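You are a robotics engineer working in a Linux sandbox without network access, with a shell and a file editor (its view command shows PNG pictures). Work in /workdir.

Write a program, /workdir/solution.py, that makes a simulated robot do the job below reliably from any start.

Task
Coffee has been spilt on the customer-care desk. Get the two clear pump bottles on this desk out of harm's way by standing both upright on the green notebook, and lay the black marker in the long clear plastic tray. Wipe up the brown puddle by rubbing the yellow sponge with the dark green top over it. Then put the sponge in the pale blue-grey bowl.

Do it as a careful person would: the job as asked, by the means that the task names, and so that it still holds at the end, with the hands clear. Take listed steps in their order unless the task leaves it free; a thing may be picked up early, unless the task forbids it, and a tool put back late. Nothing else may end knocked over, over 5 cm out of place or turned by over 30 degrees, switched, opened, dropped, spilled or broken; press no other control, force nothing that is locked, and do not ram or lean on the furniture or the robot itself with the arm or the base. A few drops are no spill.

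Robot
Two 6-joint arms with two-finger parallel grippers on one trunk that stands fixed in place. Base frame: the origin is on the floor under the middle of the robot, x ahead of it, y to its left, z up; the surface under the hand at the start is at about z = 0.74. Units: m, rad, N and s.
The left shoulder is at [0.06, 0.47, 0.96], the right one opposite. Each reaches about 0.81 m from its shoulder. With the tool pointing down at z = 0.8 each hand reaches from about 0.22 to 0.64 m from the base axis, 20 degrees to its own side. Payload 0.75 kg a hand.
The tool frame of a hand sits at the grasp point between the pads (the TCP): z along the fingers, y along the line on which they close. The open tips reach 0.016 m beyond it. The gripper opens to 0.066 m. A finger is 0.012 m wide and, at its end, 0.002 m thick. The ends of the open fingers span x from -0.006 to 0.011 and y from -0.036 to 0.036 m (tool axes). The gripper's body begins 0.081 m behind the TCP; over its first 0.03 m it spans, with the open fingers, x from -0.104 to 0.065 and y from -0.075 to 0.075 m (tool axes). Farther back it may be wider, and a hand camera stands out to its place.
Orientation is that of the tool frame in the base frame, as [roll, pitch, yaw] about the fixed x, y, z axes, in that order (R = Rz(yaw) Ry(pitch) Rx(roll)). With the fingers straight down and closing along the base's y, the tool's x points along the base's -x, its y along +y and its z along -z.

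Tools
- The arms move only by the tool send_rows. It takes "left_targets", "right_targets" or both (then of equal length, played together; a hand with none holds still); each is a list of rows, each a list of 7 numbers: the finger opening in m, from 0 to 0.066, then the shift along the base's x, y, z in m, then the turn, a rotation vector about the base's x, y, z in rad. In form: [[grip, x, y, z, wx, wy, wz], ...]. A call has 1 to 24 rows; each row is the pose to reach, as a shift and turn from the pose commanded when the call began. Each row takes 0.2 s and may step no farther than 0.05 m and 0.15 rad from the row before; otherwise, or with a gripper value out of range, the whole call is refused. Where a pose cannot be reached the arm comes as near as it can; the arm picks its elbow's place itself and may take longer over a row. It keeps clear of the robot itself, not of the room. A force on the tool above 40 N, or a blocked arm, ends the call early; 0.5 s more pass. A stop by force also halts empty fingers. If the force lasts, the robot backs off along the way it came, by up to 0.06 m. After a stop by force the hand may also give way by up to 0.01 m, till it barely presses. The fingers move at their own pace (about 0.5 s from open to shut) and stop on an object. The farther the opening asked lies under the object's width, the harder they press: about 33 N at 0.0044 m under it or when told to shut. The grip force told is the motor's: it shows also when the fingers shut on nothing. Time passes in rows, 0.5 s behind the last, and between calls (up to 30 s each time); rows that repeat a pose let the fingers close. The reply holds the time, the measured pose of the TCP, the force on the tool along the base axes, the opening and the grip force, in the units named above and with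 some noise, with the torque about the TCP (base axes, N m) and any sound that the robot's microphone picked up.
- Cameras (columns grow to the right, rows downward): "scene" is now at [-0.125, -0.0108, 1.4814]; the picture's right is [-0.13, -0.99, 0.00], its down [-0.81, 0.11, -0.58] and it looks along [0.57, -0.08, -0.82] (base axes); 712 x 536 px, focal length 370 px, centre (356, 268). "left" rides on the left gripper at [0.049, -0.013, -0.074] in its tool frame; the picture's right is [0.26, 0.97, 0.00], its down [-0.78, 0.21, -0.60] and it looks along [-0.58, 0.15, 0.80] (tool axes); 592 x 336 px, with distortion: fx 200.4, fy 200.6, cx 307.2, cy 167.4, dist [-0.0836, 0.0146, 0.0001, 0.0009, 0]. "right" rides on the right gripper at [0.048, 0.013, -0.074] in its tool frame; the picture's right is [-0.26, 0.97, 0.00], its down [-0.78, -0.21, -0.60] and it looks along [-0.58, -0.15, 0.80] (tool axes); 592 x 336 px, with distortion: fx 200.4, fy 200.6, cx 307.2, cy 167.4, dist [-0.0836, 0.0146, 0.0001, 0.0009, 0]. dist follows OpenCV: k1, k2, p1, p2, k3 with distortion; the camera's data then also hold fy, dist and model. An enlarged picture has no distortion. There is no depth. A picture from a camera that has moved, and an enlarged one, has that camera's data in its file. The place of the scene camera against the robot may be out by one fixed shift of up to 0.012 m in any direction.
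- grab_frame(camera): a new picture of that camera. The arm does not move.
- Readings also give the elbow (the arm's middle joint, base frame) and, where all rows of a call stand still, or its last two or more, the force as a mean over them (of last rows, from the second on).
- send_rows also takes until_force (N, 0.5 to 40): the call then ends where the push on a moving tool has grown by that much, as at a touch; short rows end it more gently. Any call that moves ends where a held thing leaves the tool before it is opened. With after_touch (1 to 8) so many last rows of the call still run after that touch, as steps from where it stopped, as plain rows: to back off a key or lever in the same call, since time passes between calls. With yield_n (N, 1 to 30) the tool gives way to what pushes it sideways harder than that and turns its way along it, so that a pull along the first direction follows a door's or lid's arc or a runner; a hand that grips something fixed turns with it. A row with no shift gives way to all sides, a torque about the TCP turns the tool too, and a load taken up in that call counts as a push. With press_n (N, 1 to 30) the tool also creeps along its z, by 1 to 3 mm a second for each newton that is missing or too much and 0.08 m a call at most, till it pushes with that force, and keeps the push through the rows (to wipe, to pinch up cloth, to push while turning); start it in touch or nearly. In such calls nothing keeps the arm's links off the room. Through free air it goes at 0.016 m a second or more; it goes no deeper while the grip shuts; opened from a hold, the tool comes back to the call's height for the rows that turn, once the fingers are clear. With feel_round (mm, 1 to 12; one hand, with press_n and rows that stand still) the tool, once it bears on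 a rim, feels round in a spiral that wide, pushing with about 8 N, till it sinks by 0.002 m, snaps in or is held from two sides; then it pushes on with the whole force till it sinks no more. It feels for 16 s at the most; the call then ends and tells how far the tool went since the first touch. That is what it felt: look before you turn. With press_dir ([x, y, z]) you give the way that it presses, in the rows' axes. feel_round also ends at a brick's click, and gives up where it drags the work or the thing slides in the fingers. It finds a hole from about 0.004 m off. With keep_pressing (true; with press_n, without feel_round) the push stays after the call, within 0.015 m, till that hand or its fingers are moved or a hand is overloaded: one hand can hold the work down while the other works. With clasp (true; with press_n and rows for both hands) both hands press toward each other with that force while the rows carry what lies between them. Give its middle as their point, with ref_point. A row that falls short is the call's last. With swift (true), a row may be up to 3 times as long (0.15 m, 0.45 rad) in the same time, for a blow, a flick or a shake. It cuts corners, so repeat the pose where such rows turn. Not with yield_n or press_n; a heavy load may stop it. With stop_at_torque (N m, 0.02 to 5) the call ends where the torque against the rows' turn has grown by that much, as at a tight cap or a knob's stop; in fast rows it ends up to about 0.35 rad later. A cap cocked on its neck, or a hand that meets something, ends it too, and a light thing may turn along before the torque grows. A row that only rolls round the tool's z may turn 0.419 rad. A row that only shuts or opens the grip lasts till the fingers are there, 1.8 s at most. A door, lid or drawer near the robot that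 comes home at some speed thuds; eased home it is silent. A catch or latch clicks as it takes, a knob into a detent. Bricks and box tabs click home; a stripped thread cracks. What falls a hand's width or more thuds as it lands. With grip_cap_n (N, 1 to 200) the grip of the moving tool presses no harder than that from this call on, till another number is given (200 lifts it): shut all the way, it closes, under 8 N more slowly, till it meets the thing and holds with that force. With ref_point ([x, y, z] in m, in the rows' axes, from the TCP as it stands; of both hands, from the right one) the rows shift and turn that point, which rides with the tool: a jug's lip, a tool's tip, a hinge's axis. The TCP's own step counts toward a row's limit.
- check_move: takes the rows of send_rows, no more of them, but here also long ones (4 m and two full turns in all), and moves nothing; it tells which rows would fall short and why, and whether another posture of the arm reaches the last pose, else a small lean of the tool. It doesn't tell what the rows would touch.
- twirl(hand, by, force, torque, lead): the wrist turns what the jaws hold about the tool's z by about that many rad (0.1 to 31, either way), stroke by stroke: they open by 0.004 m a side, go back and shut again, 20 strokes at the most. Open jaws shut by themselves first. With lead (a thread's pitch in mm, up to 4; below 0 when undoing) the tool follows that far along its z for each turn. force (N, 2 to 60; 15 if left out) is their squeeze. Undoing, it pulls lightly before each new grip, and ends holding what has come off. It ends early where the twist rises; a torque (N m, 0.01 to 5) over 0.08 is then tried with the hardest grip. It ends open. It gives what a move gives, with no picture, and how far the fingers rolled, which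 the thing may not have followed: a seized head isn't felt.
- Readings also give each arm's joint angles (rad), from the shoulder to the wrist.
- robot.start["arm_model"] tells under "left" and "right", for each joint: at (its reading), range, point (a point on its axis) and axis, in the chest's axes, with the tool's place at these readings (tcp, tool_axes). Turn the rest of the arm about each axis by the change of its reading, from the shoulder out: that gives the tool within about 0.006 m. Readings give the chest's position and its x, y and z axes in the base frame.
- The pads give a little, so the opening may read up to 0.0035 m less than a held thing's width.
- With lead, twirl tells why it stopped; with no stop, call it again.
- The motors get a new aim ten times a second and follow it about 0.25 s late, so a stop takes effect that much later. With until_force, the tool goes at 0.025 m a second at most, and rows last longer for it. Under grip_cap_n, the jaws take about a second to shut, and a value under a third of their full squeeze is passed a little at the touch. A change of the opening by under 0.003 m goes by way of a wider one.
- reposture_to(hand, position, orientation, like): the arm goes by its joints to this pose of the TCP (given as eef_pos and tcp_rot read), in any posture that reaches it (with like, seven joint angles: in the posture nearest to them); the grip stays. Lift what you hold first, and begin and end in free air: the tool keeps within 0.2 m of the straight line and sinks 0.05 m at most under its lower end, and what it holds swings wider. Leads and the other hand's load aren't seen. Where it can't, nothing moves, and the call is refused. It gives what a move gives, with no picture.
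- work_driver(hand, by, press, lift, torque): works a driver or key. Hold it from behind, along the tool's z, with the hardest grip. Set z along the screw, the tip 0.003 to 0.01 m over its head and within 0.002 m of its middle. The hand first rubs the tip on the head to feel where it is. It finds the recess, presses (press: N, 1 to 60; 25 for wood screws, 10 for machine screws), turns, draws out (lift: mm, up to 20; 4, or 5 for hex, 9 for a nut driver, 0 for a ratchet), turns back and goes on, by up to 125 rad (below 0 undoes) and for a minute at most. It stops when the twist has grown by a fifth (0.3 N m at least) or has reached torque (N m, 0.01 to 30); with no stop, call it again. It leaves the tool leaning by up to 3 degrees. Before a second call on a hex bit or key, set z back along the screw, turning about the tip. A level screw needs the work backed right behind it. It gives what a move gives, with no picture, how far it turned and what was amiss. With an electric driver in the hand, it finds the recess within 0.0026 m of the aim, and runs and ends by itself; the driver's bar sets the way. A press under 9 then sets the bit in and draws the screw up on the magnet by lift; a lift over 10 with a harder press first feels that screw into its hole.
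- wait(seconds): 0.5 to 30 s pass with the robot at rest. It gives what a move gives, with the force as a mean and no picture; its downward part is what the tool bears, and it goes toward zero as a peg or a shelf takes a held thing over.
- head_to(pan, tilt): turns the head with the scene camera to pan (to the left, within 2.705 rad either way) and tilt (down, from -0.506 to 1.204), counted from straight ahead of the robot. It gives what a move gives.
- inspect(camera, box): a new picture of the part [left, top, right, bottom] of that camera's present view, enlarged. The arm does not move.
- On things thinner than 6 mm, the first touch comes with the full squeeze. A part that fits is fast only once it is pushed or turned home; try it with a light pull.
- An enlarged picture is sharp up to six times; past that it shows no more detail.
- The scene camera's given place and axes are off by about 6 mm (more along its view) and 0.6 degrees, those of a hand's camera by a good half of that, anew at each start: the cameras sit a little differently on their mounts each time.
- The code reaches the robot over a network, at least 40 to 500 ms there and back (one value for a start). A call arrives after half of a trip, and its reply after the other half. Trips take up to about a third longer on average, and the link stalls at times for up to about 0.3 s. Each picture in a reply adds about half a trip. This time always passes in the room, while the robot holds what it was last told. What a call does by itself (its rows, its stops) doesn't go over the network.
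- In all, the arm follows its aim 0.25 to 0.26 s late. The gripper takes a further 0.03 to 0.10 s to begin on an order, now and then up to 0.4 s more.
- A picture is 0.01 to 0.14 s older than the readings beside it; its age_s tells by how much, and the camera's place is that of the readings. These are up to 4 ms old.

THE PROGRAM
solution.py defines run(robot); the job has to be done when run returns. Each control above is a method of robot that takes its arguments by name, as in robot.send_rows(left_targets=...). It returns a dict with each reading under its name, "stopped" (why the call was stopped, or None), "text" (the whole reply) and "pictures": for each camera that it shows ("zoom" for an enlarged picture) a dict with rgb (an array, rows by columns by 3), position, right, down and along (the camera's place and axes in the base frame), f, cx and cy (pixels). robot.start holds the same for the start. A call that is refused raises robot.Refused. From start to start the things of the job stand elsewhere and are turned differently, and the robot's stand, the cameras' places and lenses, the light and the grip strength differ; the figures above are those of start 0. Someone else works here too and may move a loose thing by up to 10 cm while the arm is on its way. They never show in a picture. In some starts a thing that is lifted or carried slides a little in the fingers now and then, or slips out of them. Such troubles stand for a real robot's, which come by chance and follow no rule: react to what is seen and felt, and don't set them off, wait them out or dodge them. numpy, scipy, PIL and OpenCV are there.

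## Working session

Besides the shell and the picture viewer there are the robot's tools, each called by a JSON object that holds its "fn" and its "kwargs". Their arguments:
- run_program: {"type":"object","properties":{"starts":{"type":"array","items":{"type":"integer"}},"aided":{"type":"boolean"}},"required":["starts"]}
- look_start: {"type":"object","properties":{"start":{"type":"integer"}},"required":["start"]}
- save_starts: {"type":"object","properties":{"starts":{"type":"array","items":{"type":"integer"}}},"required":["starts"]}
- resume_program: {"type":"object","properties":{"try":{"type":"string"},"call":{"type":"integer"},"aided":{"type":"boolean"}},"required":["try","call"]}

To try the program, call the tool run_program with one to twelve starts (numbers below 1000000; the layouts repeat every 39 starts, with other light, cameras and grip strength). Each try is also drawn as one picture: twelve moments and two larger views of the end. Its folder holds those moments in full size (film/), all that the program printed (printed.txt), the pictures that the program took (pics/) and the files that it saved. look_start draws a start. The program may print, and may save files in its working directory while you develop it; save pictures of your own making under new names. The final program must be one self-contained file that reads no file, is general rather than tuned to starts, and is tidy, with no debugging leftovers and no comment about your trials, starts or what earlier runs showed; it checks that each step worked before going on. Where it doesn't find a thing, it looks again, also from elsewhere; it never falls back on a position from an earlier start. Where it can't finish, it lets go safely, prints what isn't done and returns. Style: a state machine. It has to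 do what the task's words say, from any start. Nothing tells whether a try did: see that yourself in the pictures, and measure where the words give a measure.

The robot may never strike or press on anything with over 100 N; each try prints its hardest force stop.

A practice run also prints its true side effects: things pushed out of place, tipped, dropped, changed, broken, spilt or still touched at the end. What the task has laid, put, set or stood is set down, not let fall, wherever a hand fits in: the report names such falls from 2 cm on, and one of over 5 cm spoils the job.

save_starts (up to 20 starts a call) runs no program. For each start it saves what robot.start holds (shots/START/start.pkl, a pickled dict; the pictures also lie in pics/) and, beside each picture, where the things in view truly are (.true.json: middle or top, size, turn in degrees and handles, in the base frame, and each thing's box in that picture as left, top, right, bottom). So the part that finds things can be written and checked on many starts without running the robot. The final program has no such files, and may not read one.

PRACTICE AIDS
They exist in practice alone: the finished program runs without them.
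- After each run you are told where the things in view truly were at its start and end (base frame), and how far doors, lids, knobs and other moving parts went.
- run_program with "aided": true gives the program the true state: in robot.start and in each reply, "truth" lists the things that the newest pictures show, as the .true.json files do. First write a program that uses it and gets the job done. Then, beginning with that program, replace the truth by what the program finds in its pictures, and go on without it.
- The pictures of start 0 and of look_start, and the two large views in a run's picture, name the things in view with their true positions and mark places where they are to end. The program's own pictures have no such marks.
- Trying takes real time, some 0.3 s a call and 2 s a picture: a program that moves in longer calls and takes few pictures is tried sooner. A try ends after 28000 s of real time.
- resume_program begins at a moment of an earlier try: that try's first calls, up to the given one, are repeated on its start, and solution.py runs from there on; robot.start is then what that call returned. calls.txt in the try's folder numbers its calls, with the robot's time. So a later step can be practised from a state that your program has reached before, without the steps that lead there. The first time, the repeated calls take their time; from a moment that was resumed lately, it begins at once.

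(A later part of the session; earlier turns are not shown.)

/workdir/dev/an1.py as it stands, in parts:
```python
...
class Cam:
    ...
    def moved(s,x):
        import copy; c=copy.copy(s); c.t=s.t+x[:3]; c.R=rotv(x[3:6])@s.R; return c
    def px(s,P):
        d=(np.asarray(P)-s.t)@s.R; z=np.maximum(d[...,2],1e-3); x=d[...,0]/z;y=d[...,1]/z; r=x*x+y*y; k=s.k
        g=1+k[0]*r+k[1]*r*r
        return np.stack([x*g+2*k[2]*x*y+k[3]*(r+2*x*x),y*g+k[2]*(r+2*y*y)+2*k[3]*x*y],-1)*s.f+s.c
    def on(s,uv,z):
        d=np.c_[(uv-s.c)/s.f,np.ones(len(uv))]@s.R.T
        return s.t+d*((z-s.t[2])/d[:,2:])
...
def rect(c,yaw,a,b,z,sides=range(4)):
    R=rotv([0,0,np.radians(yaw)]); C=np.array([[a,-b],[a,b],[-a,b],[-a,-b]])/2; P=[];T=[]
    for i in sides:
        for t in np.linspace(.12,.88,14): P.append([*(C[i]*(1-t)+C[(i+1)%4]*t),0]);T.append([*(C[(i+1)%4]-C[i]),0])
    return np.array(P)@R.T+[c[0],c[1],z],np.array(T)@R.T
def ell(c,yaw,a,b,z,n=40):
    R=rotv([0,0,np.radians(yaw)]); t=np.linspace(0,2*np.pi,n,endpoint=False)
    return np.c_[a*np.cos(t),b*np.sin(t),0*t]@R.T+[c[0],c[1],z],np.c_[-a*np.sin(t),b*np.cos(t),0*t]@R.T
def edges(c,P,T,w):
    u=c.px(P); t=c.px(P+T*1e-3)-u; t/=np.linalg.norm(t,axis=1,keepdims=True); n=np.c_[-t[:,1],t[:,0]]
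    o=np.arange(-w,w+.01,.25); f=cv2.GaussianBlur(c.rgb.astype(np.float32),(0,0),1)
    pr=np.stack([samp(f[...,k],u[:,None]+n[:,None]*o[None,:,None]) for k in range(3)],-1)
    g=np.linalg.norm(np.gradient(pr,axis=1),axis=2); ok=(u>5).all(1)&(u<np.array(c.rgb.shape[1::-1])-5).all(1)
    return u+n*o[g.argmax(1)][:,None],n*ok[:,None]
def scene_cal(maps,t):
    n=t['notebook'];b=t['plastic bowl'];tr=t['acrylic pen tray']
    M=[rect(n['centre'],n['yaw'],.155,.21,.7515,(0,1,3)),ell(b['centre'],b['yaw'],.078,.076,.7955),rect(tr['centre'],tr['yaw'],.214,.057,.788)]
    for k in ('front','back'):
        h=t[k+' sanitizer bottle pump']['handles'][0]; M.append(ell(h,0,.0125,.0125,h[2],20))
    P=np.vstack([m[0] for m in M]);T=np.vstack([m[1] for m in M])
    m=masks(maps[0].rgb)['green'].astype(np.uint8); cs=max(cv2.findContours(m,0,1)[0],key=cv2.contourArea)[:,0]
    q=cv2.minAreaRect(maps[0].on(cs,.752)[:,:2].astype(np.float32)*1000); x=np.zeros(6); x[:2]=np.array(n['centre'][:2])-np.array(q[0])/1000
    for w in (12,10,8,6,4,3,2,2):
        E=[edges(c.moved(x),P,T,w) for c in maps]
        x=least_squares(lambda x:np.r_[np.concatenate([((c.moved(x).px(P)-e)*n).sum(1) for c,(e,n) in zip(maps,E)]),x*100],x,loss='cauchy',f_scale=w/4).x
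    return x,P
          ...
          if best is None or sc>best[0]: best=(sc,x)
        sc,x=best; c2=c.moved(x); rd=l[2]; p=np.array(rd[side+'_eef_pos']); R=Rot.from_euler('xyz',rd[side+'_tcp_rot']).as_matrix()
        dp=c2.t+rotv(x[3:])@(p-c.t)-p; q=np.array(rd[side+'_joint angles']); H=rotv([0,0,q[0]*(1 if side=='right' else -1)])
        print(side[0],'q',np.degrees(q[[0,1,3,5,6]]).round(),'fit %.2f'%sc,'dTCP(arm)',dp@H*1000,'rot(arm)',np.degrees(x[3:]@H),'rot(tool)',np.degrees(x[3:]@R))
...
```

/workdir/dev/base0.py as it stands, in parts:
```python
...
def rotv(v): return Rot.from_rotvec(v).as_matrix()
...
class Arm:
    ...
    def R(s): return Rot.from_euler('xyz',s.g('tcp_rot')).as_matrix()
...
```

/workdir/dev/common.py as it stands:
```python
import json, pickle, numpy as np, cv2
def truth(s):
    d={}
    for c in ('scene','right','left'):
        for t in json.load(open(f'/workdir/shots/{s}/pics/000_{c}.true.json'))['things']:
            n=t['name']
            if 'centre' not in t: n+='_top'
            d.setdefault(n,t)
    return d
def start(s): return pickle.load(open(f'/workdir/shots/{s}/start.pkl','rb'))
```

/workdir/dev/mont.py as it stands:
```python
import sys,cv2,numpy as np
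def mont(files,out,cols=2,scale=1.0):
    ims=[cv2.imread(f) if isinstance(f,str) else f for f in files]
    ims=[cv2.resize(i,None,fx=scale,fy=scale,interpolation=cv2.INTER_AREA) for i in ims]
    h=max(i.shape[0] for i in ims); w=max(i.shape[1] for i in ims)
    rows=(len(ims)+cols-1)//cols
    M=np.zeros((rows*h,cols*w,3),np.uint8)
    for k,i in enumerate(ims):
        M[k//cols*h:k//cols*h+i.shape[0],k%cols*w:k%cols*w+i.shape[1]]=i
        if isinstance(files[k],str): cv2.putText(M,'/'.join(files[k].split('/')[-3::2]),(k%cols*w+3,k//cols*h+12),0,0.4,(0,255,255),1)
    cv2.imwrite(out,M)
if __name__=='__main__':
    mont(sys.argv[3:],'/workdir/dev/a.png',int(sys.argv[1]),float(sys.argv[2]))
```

View /workdir/dev/a.png

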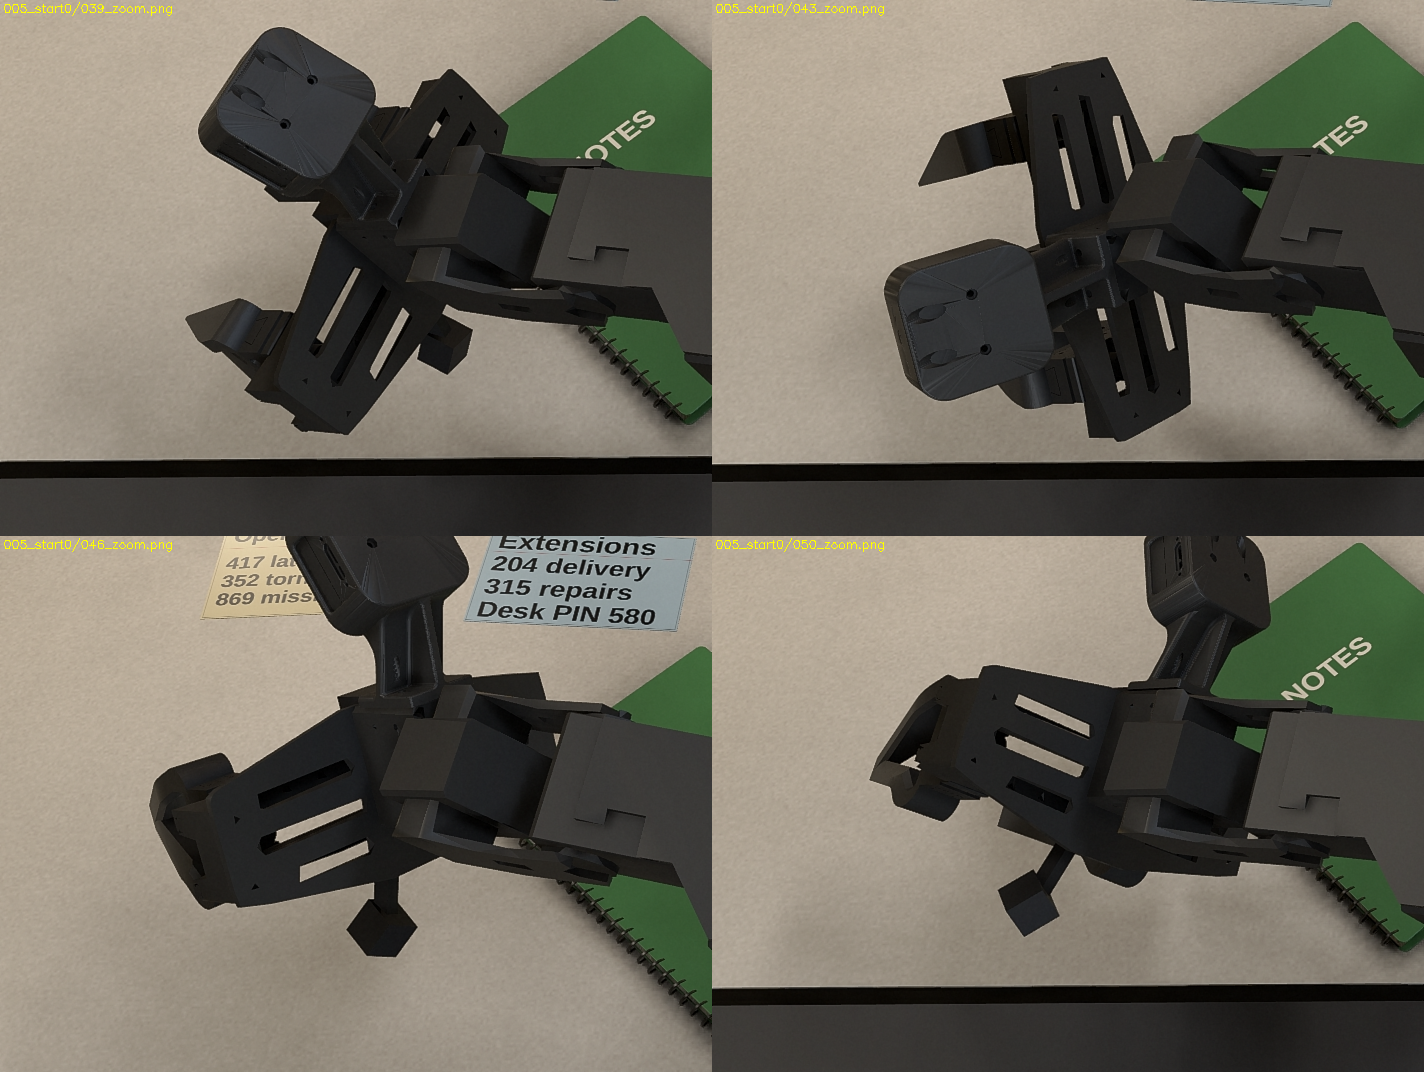

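View /workdir/runs/005_start0/film.png

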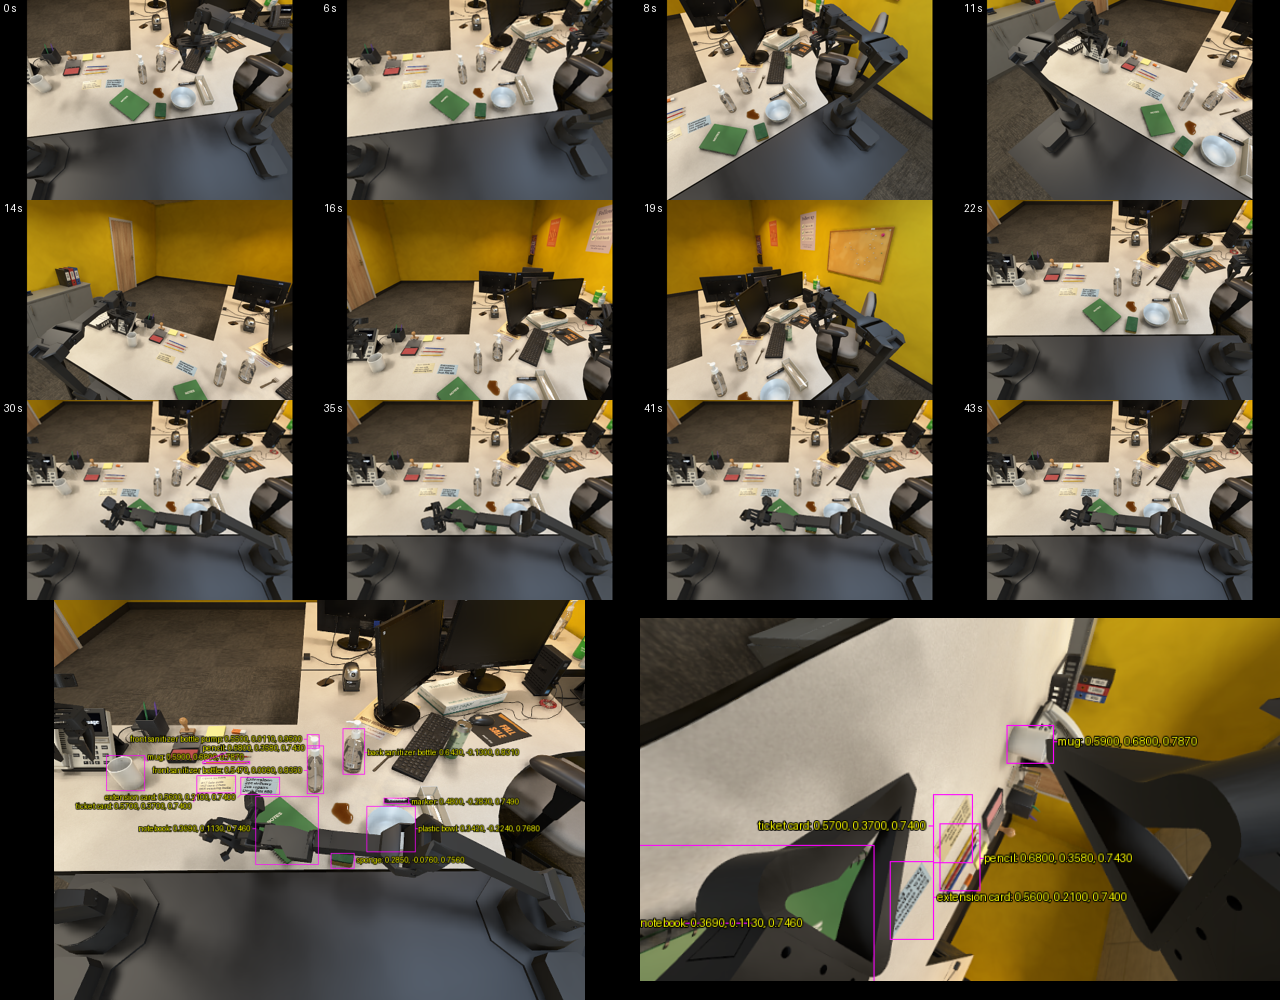

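```bash
cd /workdir/dev; cat > boxcal.py <<'E'
from common import *
from base0 import *
from an1 import Cam
np.set_printoptions(precision=1,suppress=True,linewidth=200)
def shape(t):
    n=t['name']
    if 'centre' not in t: return None
    c=np.array(t['centre']); R=rotv([0,0,np.radians(t.get('yaw',0))]); a=np.linspace(0,2*np.pi,48,endpoint=False)
    ring=lambda rx,ry,z:np.c_[rx*np.cos(a),ry*np.sin(a),z+0*a]
    if n in('notebook','acrylic pen tray','extension card','ticket card'):
        return np.array([[i,j,k] for i in(-.5,.5) for j in(-.5,.5) for k in(-.5,.5)])*(np.array(t['size'])-[.003*(n=='notebook'),.002*(n=='notebook'),0])@R.T+c
    if n=='plastic bowl': return np.vstack([ring(.078,.076,.028),ring(.048,.047,-.028),ring(.064,.062,-.016)])@R.T+c
    if n=='sponge':
        k=np.array(t['corners']); return np.vstack([np.c_[k[:,:2],[z]*4] for z in (.741,t['top_z'])])
def items(c,tr,skip=('sponge',)):
    L=[];h,w=c.rgb.shape[:2]
    for t in tr:
        P=shape(t)
        if P is None or 'box' not in t or t['name'] in skip: continue
        b=np.array(t['box'],float); ok=np.array([b[0]>0,b[1]>0,b[2]<w-1,b[3]<h-1])
        if ok.sum()<3: continue
        L.append((t['name'],P,b,ok))
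    return L
def res(c,L):
    out=[]
    for n,P,b,ok in L:
        u=c.px(P)+0.5; out.append((np.r_[u.min(0),u.max(0)]-b)*ok)
    return out
if __name__=='__main__':
    log=pickle.load(open('../runs/005_start0/log.pkl','rb'))
    Z=[(Cam(l[2]['pictures']['zoom']),l[2]['truth']) for l in log if l[0]=='obj']
    Z=[(c,items(c,t,())) for c,t in Z]
    r=least_squares(lambda x:np.concatenate([np.ravel(res(c.moved(x),L)) for c,L in Z]),np.zeros(6),loss='soft_l1'); x=r.x
    print(x[:3]*1000,np.degrees(x[3:]))
    for c,L in Z:
        print([(l[0],e) for l,e in zip(L,res(c.moved(x),L))])
    np.save('x005.npy',x)
    log=pickle.load(open('../runs/004_start0/log.pkl','rb'))
    for l in [l for l in log if l[0]=='pose'][:3]:
        c=Cam(l[3]['pictures'][l[1]]); L=items(c,l[3]['truth']); print([(l[0],e) for l,e in zip(L,res(c,L))])
E
python3 boxcal.py
```

```text
[0. 0. 0.] [0. 0. 0.]
[]
[]
[]
[]
[]
[]
[]
[]
[]
[]
[]
[]
[]
```

```bash
cd /workdir/dev; python3 - <<'E'
import pickle
log=pickle.load(open('../runs/005_start0/log.pkl','rb'))
print(log[8][1],log[8][2]['truth'][:3], log[8][2]['pictures']['zoom'].keys())
print(log[3][1]['truth'][:2])
E
python3 mont.py 3 0.75 $(ls ../runs/005_start0/pics/*_zoom.png | head -n 9)
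```

```text
notebook [{'name': 'front sanitizer bottle', 'centre': [0.547, 0.009, 0.835], 'size': [0.062, 0.051, 0.19], 'yaw': 172.0, 'tilt': 0, 'foot_top_z': [0.74, 0.929]}, {'name': 'notebook', 'centre': [0.369, 0.113, 0.746], 'size': [0.155, 0.21, 0.013], 'yaw': -45.0, 'tilt': 0, 'foot_top_z': [0.74, 0.753]}, {'name': 'back sanitizer bottle', 'centre': [0.643, -0.13, 0.831], 'size': [0.072, 0.056, 0.182], 'yaw': 67.0, 'tilt': 0, 'foot_top_z': [0.74, 0.921]}] dict_keys(['position', 'right', 'down', 'along', 'f', 'cx', 'cy', 'age_s', 'rgb'])
[{'name': 'front sanitizer bottle', 'centre': [0.547, 0.009, 0.835], 'size': [0.062, 0.051, 0.19], 'yaw': 172.0, 'tilt': 0, 'foot_top_z': [0.74, 0.929]}, {'name': 'notebook', 'centre': [0.369, 0.113, 0.746], 'size': [0.155, 0.21, 0.013], 'yaw': -45.0, 'tilt': 0, 'foot_top_z': [0.74, 0.753]}]
```

View /workdir/dev/a.png

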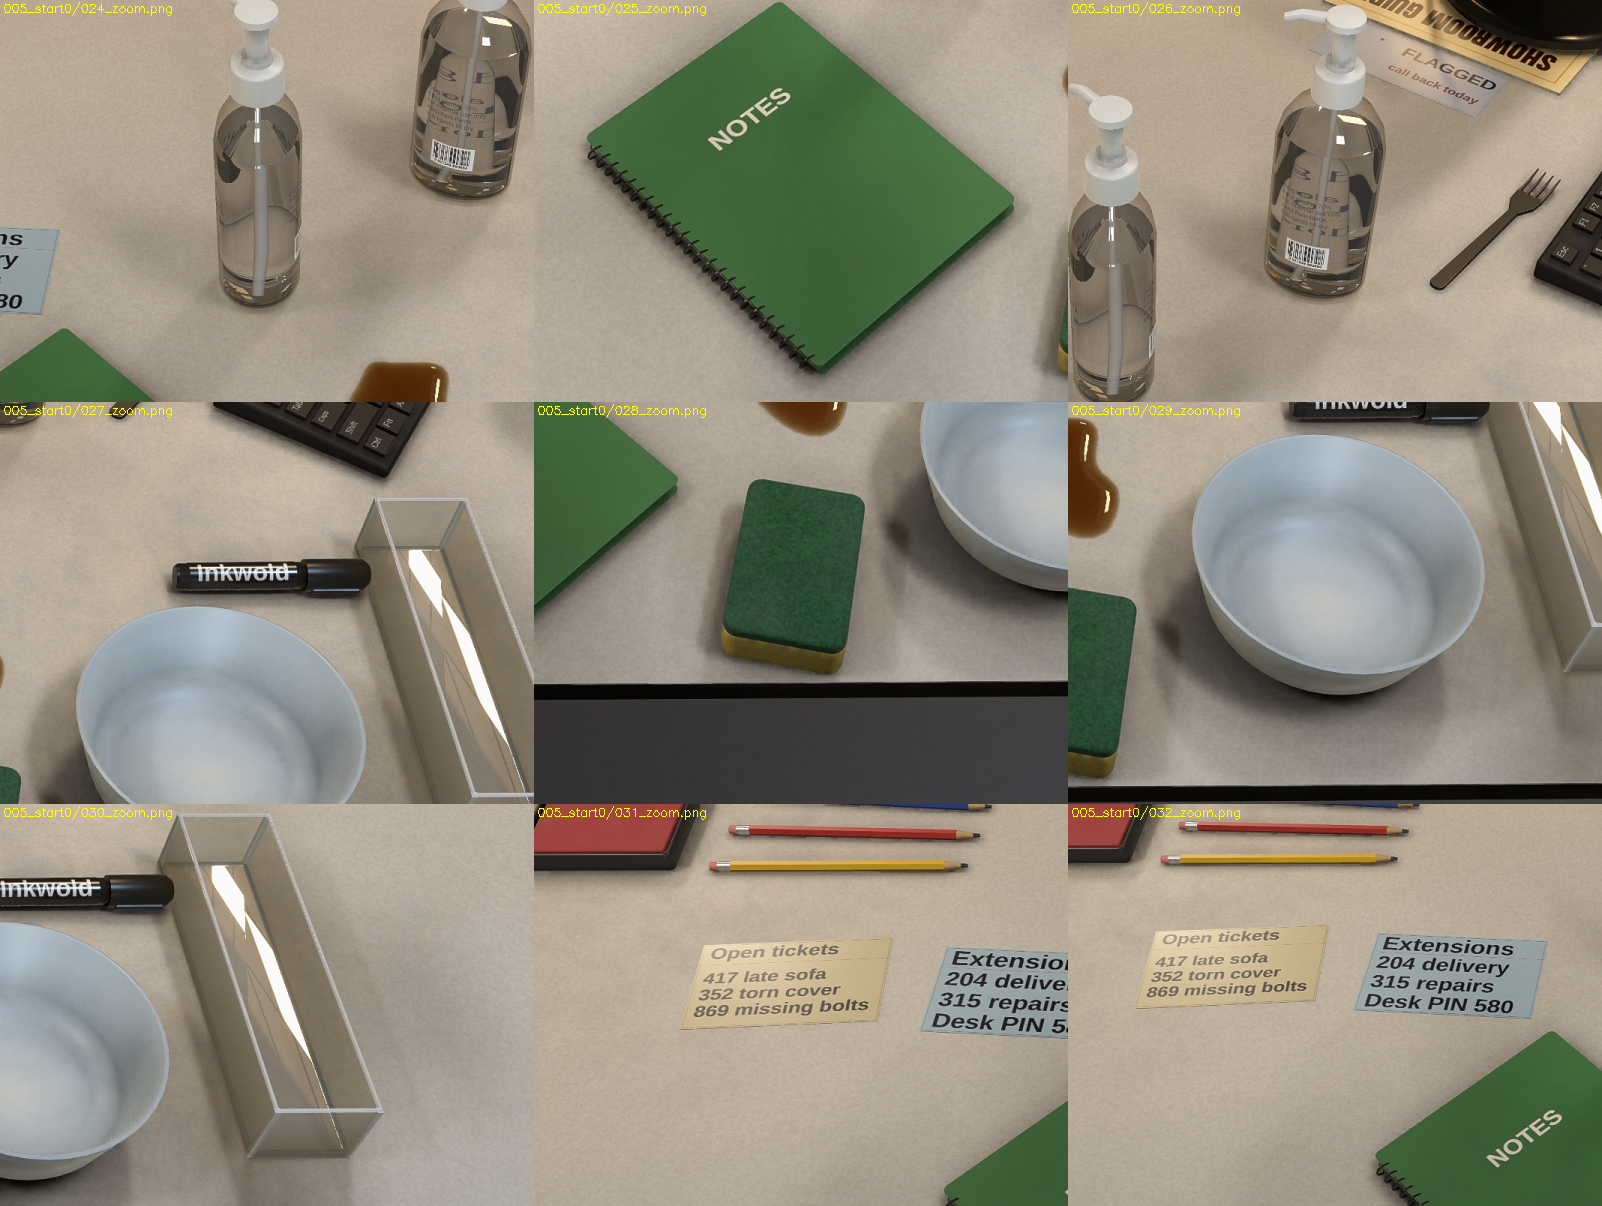

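```bash
cd /workdir/dev; cat > an2.py <<'E'
from boxcal import *
from an1 import rect,ell,edges,draw
from mont import mont
X=[]
for s in range(39):
    st=start(s); line=f'{s:2d}'
    for cam in ('scene','right','left'):
        c=Cam(st['pictures'][cam]); L=items(c,json.load(open(f'../shots/{s}/pics/000_{cam}.true.json'))['things'],())
        if len(L)<2: continue
        r=least_squares(lambda x:np.r_[np.ravel(res(c.moved(x),L)),x[:3]*50,x[3:]*(50 if cam=='scene' else 10)],np.zeros(6),loss='soft_l1'); x=r.x
        if cam=='scene': X.append(np.r_[x[:3]*1000,np.degrees(x[3:])]); 
        else:
            p=np.array(st[cam+'_eef_pos']); dp=c.t+x[:3]+rotv(x[3:])@(p-c.t)-p; q=st[cam+'_joint angles']; H=rotv([0,0,q[0]*(1 if cam=='right' else -1)])
            line+=f' {cam} n{len(L)} rms {np.std(r.fun):.1f} {dp@H*1000} {np.degrees(x[3:]@H)}'
    if s<16:print(line)
print(np.mean(X,0),np.std(X,0),X[0])
log=pickle.load(open('../runs/005_start0/log.pkl','rb')); t={x['name']:x for x in log[6][1]['truth'] if 'centre' in x}; t.update(truth(0))
Z={l[1]:Cam(l[2]['pictures']['zoom']) for l in log if l[0]=='obj'}; print(Z.keys())
b=t['plastic bowl'];tr=t['acrylic pen tray']
M=[('cards',rect([.56,.21],-94,.127,.076,.7402)),('cards',rect([.57,.37],-87,.127,.076,.7402)),('plastic bowl',ell(b['centre'],b['yaw'],.078,.076,.7955)),('acrylic pen tray',rect([.4025,-.38],0,.215,.058,.788))]
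for k in ('front','back'):
    n=k+' sanitizer bottle pump'; h=t[n]['handles'][0]; M.append((n,ell(h,0,.0125,.0125,h[2],20)))
x=np.r_[X[0][:3]/1000,np.radians(X[0][3:])]
for w in (6,5,4,3,2,2):
    E=[edges(Z[n].moved(x),P,T,w) for n,(P,T) in M]
    r=least_squares(lambda x:np.concatenate([((Z[k].moved(x).px(P)-e)*n).sum(1) for (k,(P,T)),(e,n) in zip(M,E)]),x,loss='cauchy',f_scale=w/4); x=r.x
print(x[:3]*1000,np.degrees(x[3:]).round(2).tolist(),np.std(r.fun)); np.save('x005.npy',x)
ims=[]
for k in ('front','back'):
    n=k+' sanitizer bottle pump'; c=Z[n].moved(x); h=t[n]['handles'][0]; top=t[k+' sanitizer bottle']['foot_top_z'][1]
    P=np.vstack([ell(h,0,.0125,.0125,h[2])[0],ell(h,0,.0155,.0155,top-.009)[0],ell(h,0,.0155,.0155,top-.029)[0]])
    im=cv2.resize(c.rgb[...,::-1],None,fx=3,fy=3,interpolation=cv2.INTER_CUBIC)
    for u in c.px(P): cv2.circle(im,tuple(np.round(u*3+1).astype(int)),1,(255,0,255),-1)
    ims.append(im[600:1300,700:1400])
mont(ims,'a.png')
E
python3 an2.py
```

```text
 0 right n3 rms 1.5 [-7.4  1.6  5.8] [-0.8 -1.3  2.9]
 1 right n4 rms 6.6 [-9.7  1.2 -9.2] [ 0.6 -1.4  2. ] left n4 rms 1.5 [  6.1 -12.2   1.9] [-0.5 -0.9  2.9]
 2 right n3 rms 3.3 [-41.1 -17.6  -6.5] [ 3.6 -6.9 -1. ]
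 3 right n5 rms 6.0 [-5.   2.3  0.7] [0.  2.  3.3] left n4 rms 0.6 [ 2.5 -2.6  5.7] [ 1.6  2.4 -1.6]
 4 right n4 rms 5.6 [-4.5  7.7 -3.2] [ 0.4 -0.5 -6.4] left n4 rms 16.6 [-57.8  42.3  20.6] [-4.2 -8.6 -5.7]
 5 right n4 rms 3.0 [-20.9 -17.3  -5.3] [ 9.2 -4.4  1.4] left n3 rms 1.0 [-7.8  2.6 -8.2] [ 4.1 -0.6 -2.4]
 6 right n3 rms 2.8 [ 11.2 -37.5  -3.8] [7.7 3.  2.1]
 7 right n4 rms 4.0 [ -3.4   8.5 -13.5] [-4.2 -4.3 -1.2] left n4 rms 2.2 [-3.  -1.4  0.5] [-1.8  1.   0.9]
 8 right n2 rms 0.2 [-9.9  3.8  7.1] [ 0.7 -1.8  1.7] left n2 rms 0.6 [-1.2 -3.4  0.3] [ 3.5  0.2 -3. ]
 9 right n3 rms 1.1 [ 4.6  5.6 -0.7] [-3.2 -1.  -0.9]
10 right n3 rms 5.2 [17.6  5.9 -6.9] [-0.   3.7 -0.4] left n3 rms 0.5 [-8.1  4.1 -4.2] [ 4.1  1.6 -2.9]
11 right n2 rms 8.4 [ -19.3 -112.2   34.4] [19.4 -2.6  0.3] left n2 rms 0.4 [  8.8  -7.2 -14.1] [ 3.3  4.2 -0.2]
12 right n4 rms 3.8 [ 15.9 -28.3  -6. ] [8.5 2.6 0.9] left n4 rms 12.6 [-54.3  25.8  12.7] [-9.5 -5.9 -2.2]
13 right n2 rms 0.8 [-27.7 -40.2  15.3] [ 4.8 -3.3  0.1] left n3 rms 1.4 [ -3.7 -10.1   2.9] [ 0.   0.3 -2.1]
14 right n4 rms 6.1 [  0.2   7.3 -11.8] [-6.  -4.6 -1.6] left n4 rms 24.1 [-92.5 -15.    2.5] [ -2.1 -13.6  -8.7]
15 right n5 rms 7.0 [-3.6 10.2 -4.3] [-2.1 -0.9  0.8] left n4 rms 34.8 [-28.8  24.3  90. ] [-6.9 -8.  -8.2]
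[-1.8 -3.4 -5.2  0.1 -0.   0.2] [6.6 4.9 6.7 0.3 0.3 0.4] [-11.5 -10.4  -0.1   0.5   0.5   0.1]
dict_keys(['front sanitizer bottle', 'notebook', 'back sanitizer bottle', 'marker', 'sponge', 'plastic bowl', 'acrylic pen tray', 'ticket card', 'cards', 'puddle'])Traceback (most recent call last):
  File "/workdir/dev/an2.py", line 25, in <module>
    E=[edges(Z[n].moved(x),P,T,w) for n,(P,T) in M]
             ~^^^
KeyError: 'front sanitizer bottle pump'
```

View /workdir/dev/a.png

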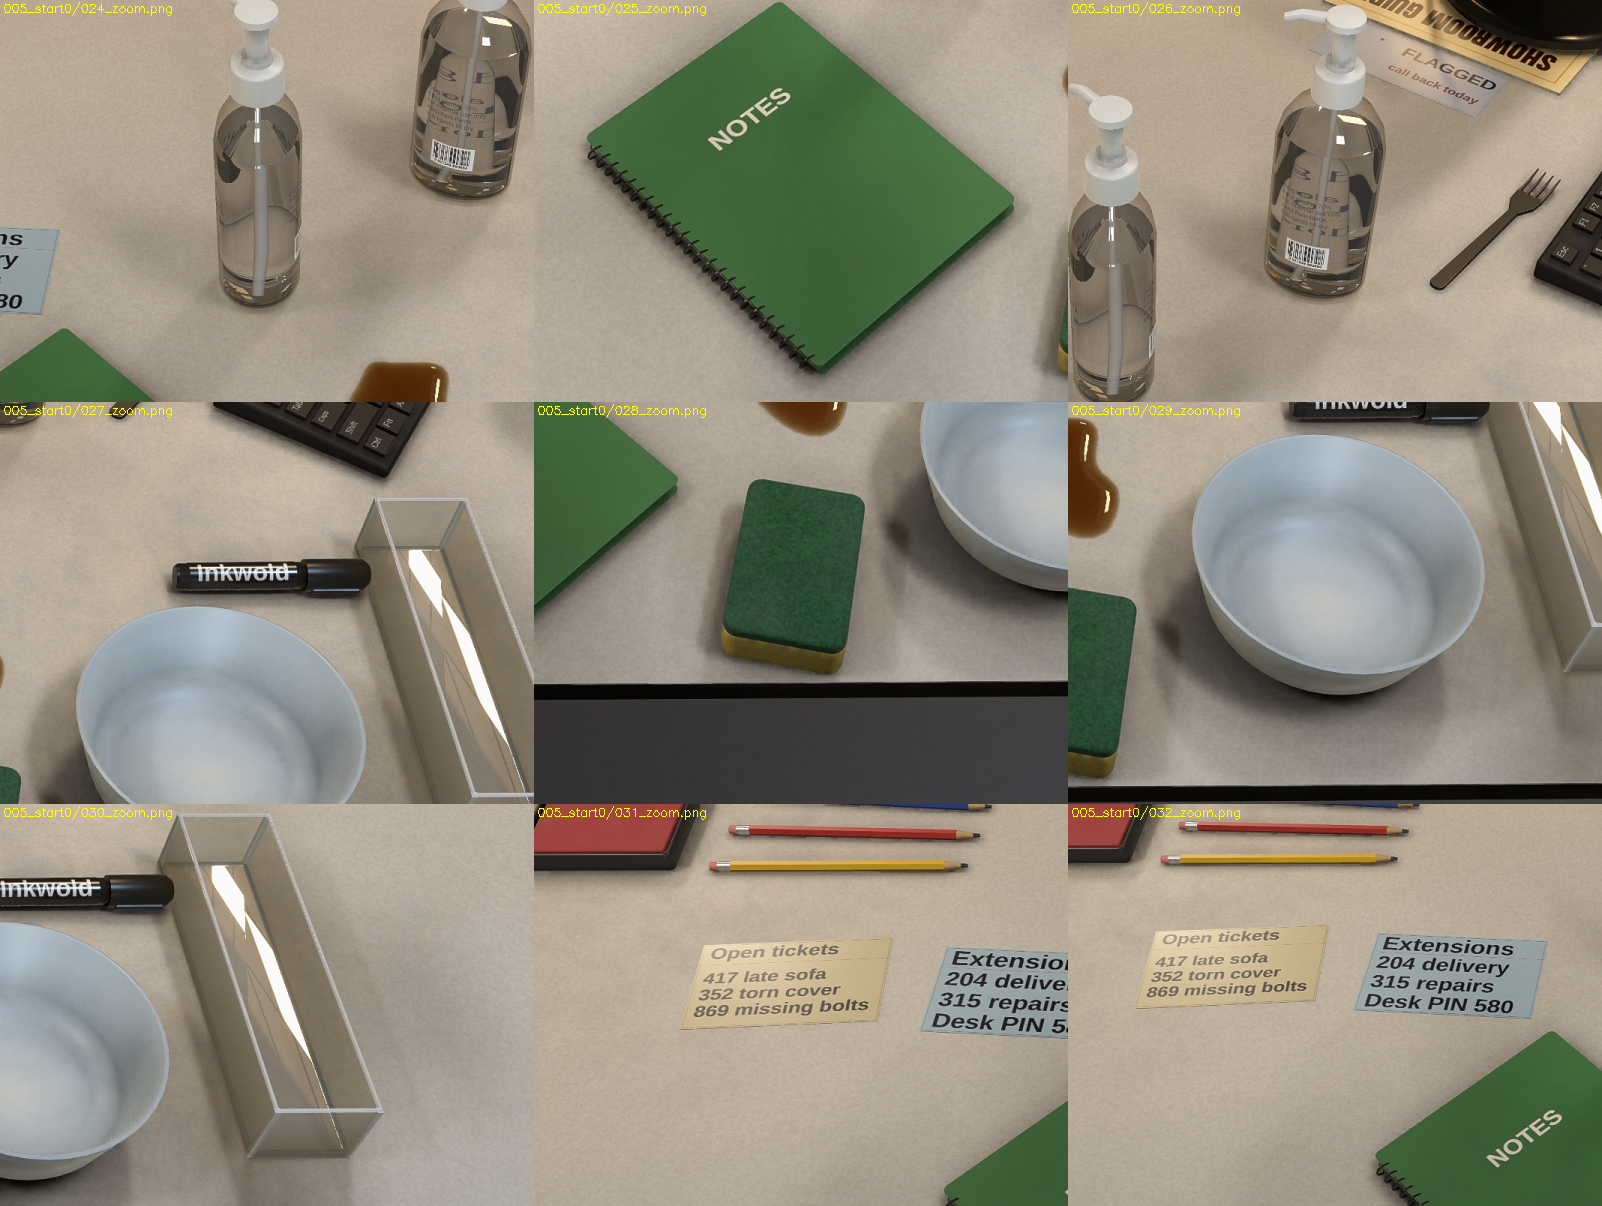

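```bash
cd /workdir/dev; cat > an3.py <<'E'
from boxcal import *
from an1 import rect,ell,edges,draw
from mont import mont
np.set_printoptions(precision=2)
log=pickle.load(open('../runs/005_start0/log.pkl','rb')); t=truth(0)
Z={l[1]:Cam(l[2]['pictures']['zoom']) for l in log if l[0]=='obj'}
b=t['plastic bowl'];tr=t['acrylic pen tray']
# rough hand-picked points (montage px / .75)
def card(c,yaw): return np.array([[-.0635,.038,0],[.0635,.038,0],[.0635,-.038,0],[-.0635,-.038,0]])@rotv([0,0,np.radians(yaw)]).T+[*c,.74]
pts=[('cards',card([.56,.21],-94),(np.array([[1382,934],[1546,941],[1531,1018],[1355,1010]])-[1068,804])/.75),('cards',card([.57,.37],-87),(np.array([[1156,931],[1328,925],[1315,1000],[1136,1008]])-[1068,804])/.75),
('acrylic pen tray',np.array([[.51,-.351,.788],[.51,-.409,.788],[.295,-.409,.788],[.295,-.351,.788]]),(np.array([[178,815],[269,815],[383,1112],[275,1112]])-[0,804])/.75),('back sanitizer bottle',np.array([[.643,-.13,.953],[.547,.009,.961]]),(np.array([[1346,17],[1112,108]])-[1068,0])/.75)]
x=least_squares(lambda x:np.concatenate([(Z[n].moved(x).px(P)-u).ravel() for n,P,u in pts]),np.zeros(6)).x; print(x[:3]*1000,np.degrees(x[3:]))
M=[('cards',rect([.56,.21],-94,.127,.076,.7402)),('cards',rect([.57,.37],-87,.127,.076,.7402)),('plastic bowl',ell(b['centre'],b['yaw'],.078,.076,.7955)),('acrylic pen tray',rect([.4025,-.38],0,.215,.058,.788))]
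for k in ('front','back'):
    n=k+' sanitizer bottle pump'; h=t[n]['handles'][0]; M.append(('back sanitizer bottle',ell(h,0,.0115,.0115,h[2],20)))
for w in (3,2,2):
    E=[edges(Z[n].moved(x),P,T,w) for n,(P,T) in M]
    r=least_squares(lambda x:np.concatenate([((Z[k].moved(x).px(P)-e)*n).sum(1) for (k,(P,T)),(e,n) in zip(M,E)]),x,loss='cauchy',f_scale=w/4); x=r.x
print(x[:3]*1000,np.degrees(x[3:]),np.std(r.fun)); np.save('x005.npy',x)
ims=[]
for k in ('front','back'):
    n=k+' sanitizer bottle pump'; c=Z['back sanitizer bottle'].moved(x); h=t[n]['handles'][0]; top=h[2]
    P=np.vstack([ell(h,0,.0115,.0115,h[2])[0],ell(h,0,.016,.016,top-.038)[0],ell(h,0,.016,.016,top-.058)[0]])
    im=cv2.resize(c.rgb[...,::-1],None,fx=3,fy=3,interpolation=cv2.INTER_CUBIC)
    for u in c.px(P): cv2.circle(im,tuple(np.round(u*3+1).astype(int)),1,(255,0,255),-1)
    u=(c.px(np.array(h))*3).astype(int); u=np.maximum(u-[250,60],0)
    ims.append(im[u[1]:u[1]+500,u[0]:u[0]+500])
mont(ims,'a.png')
c=Z['sponge'].moved(x)
for z in (.74,.80,.82,.833): print(z,c.on(np.array([[356,(684-402)/.75],[356,(697-402)/.75]]),z).round(4).tolist())
c=Z['notebook'].moved(x); m=(c.rgb[...,1]>c.rgb[...,0]*1.3)&(c.rgb[...,1]>62)
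k=max(cv2.findContours(m.astype(np.uint8),0,1)[0],key=cv2.contourArea)[:,0]; print(cv2.minAreaRect(c.on(k,.7515)[:,:2].astype(np.float32)*1000))
c=Z['sponge'].moved(x); m=(c.rgb[...,1]>c.rgb[...,0]*1.3)&(c.rgb[...,1]>42)
k=max(cv2.findContours(m.astype(np.uint8),0,1)[0],key=lambda k:cv2.pointPolygonTest(k,(356,230),True))[:,0]; print(cv2.minAreaRect(c.on(k,.772)[:,:2].astype(np.float32)*1000))
c=Z['marker'].moved(x); m=c.rgb.max(2)<70
k=max(cv2.findContours(m.astype(np.uint8),0,1)[0],key=lambda k:cv2.pointPolygonTest(k,(430,230),True))[:,0]; print(cv2.minAreaRect(c.on(k,.749)[:,:2].astype(np.float32)*1000))
c=Z['puddle'].moved(x); m=c.rgb[...,0]>1.6*c.rgb[...,2]
k=max(cv2.findContours(m.astype(np.uint8),0,1)[0],key=lambda k:cv2.pointPolygonTest(k,(356,230),True))[:,0]; print(cv2.minAreaRect(c.on(k,.741)[:,:2].astype(np.float32)*1000))
E
python3 an3.py
```

```text
[-8.74  3.26 -7.99] [-0.3   0.29 -0.5 ]
[-2.8   2.99 -4.06] [-0.2   0.71 -0.6 ] 0.9271778479339035
0.74 [[0.2291, -0.0767, 0.74], [0.2218, -0.0762, 0.74]]
0.8 [[0.2009, -0.0703, 0.8], [0.1942, -0.0698, 0.8]]
0.82 [[0.1915, -0.0681, 0.82], [0.185, -0.0677, 0.82]]
0.833 [[0.1854, -0.0668, 0.833], [0.179, -0.0663, 0.833]]
((369.8948669433594, 110.04249572753906), (213.94090270996094, 148.9117889404297), 44.62771987915039)
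((284.1062316894531, -75.14845275878906), (64.11654663085938, 94.78569030761719), 78.04205322265625)
((477.2470703125, -290.1925964355469), (127.60940551757812, 32.162967681884766), 89.59922790527344)
((431.5030517578125, -80.60034942626953), (94.86708068847656, 66.3281478881836), 11.094710350036621)
```

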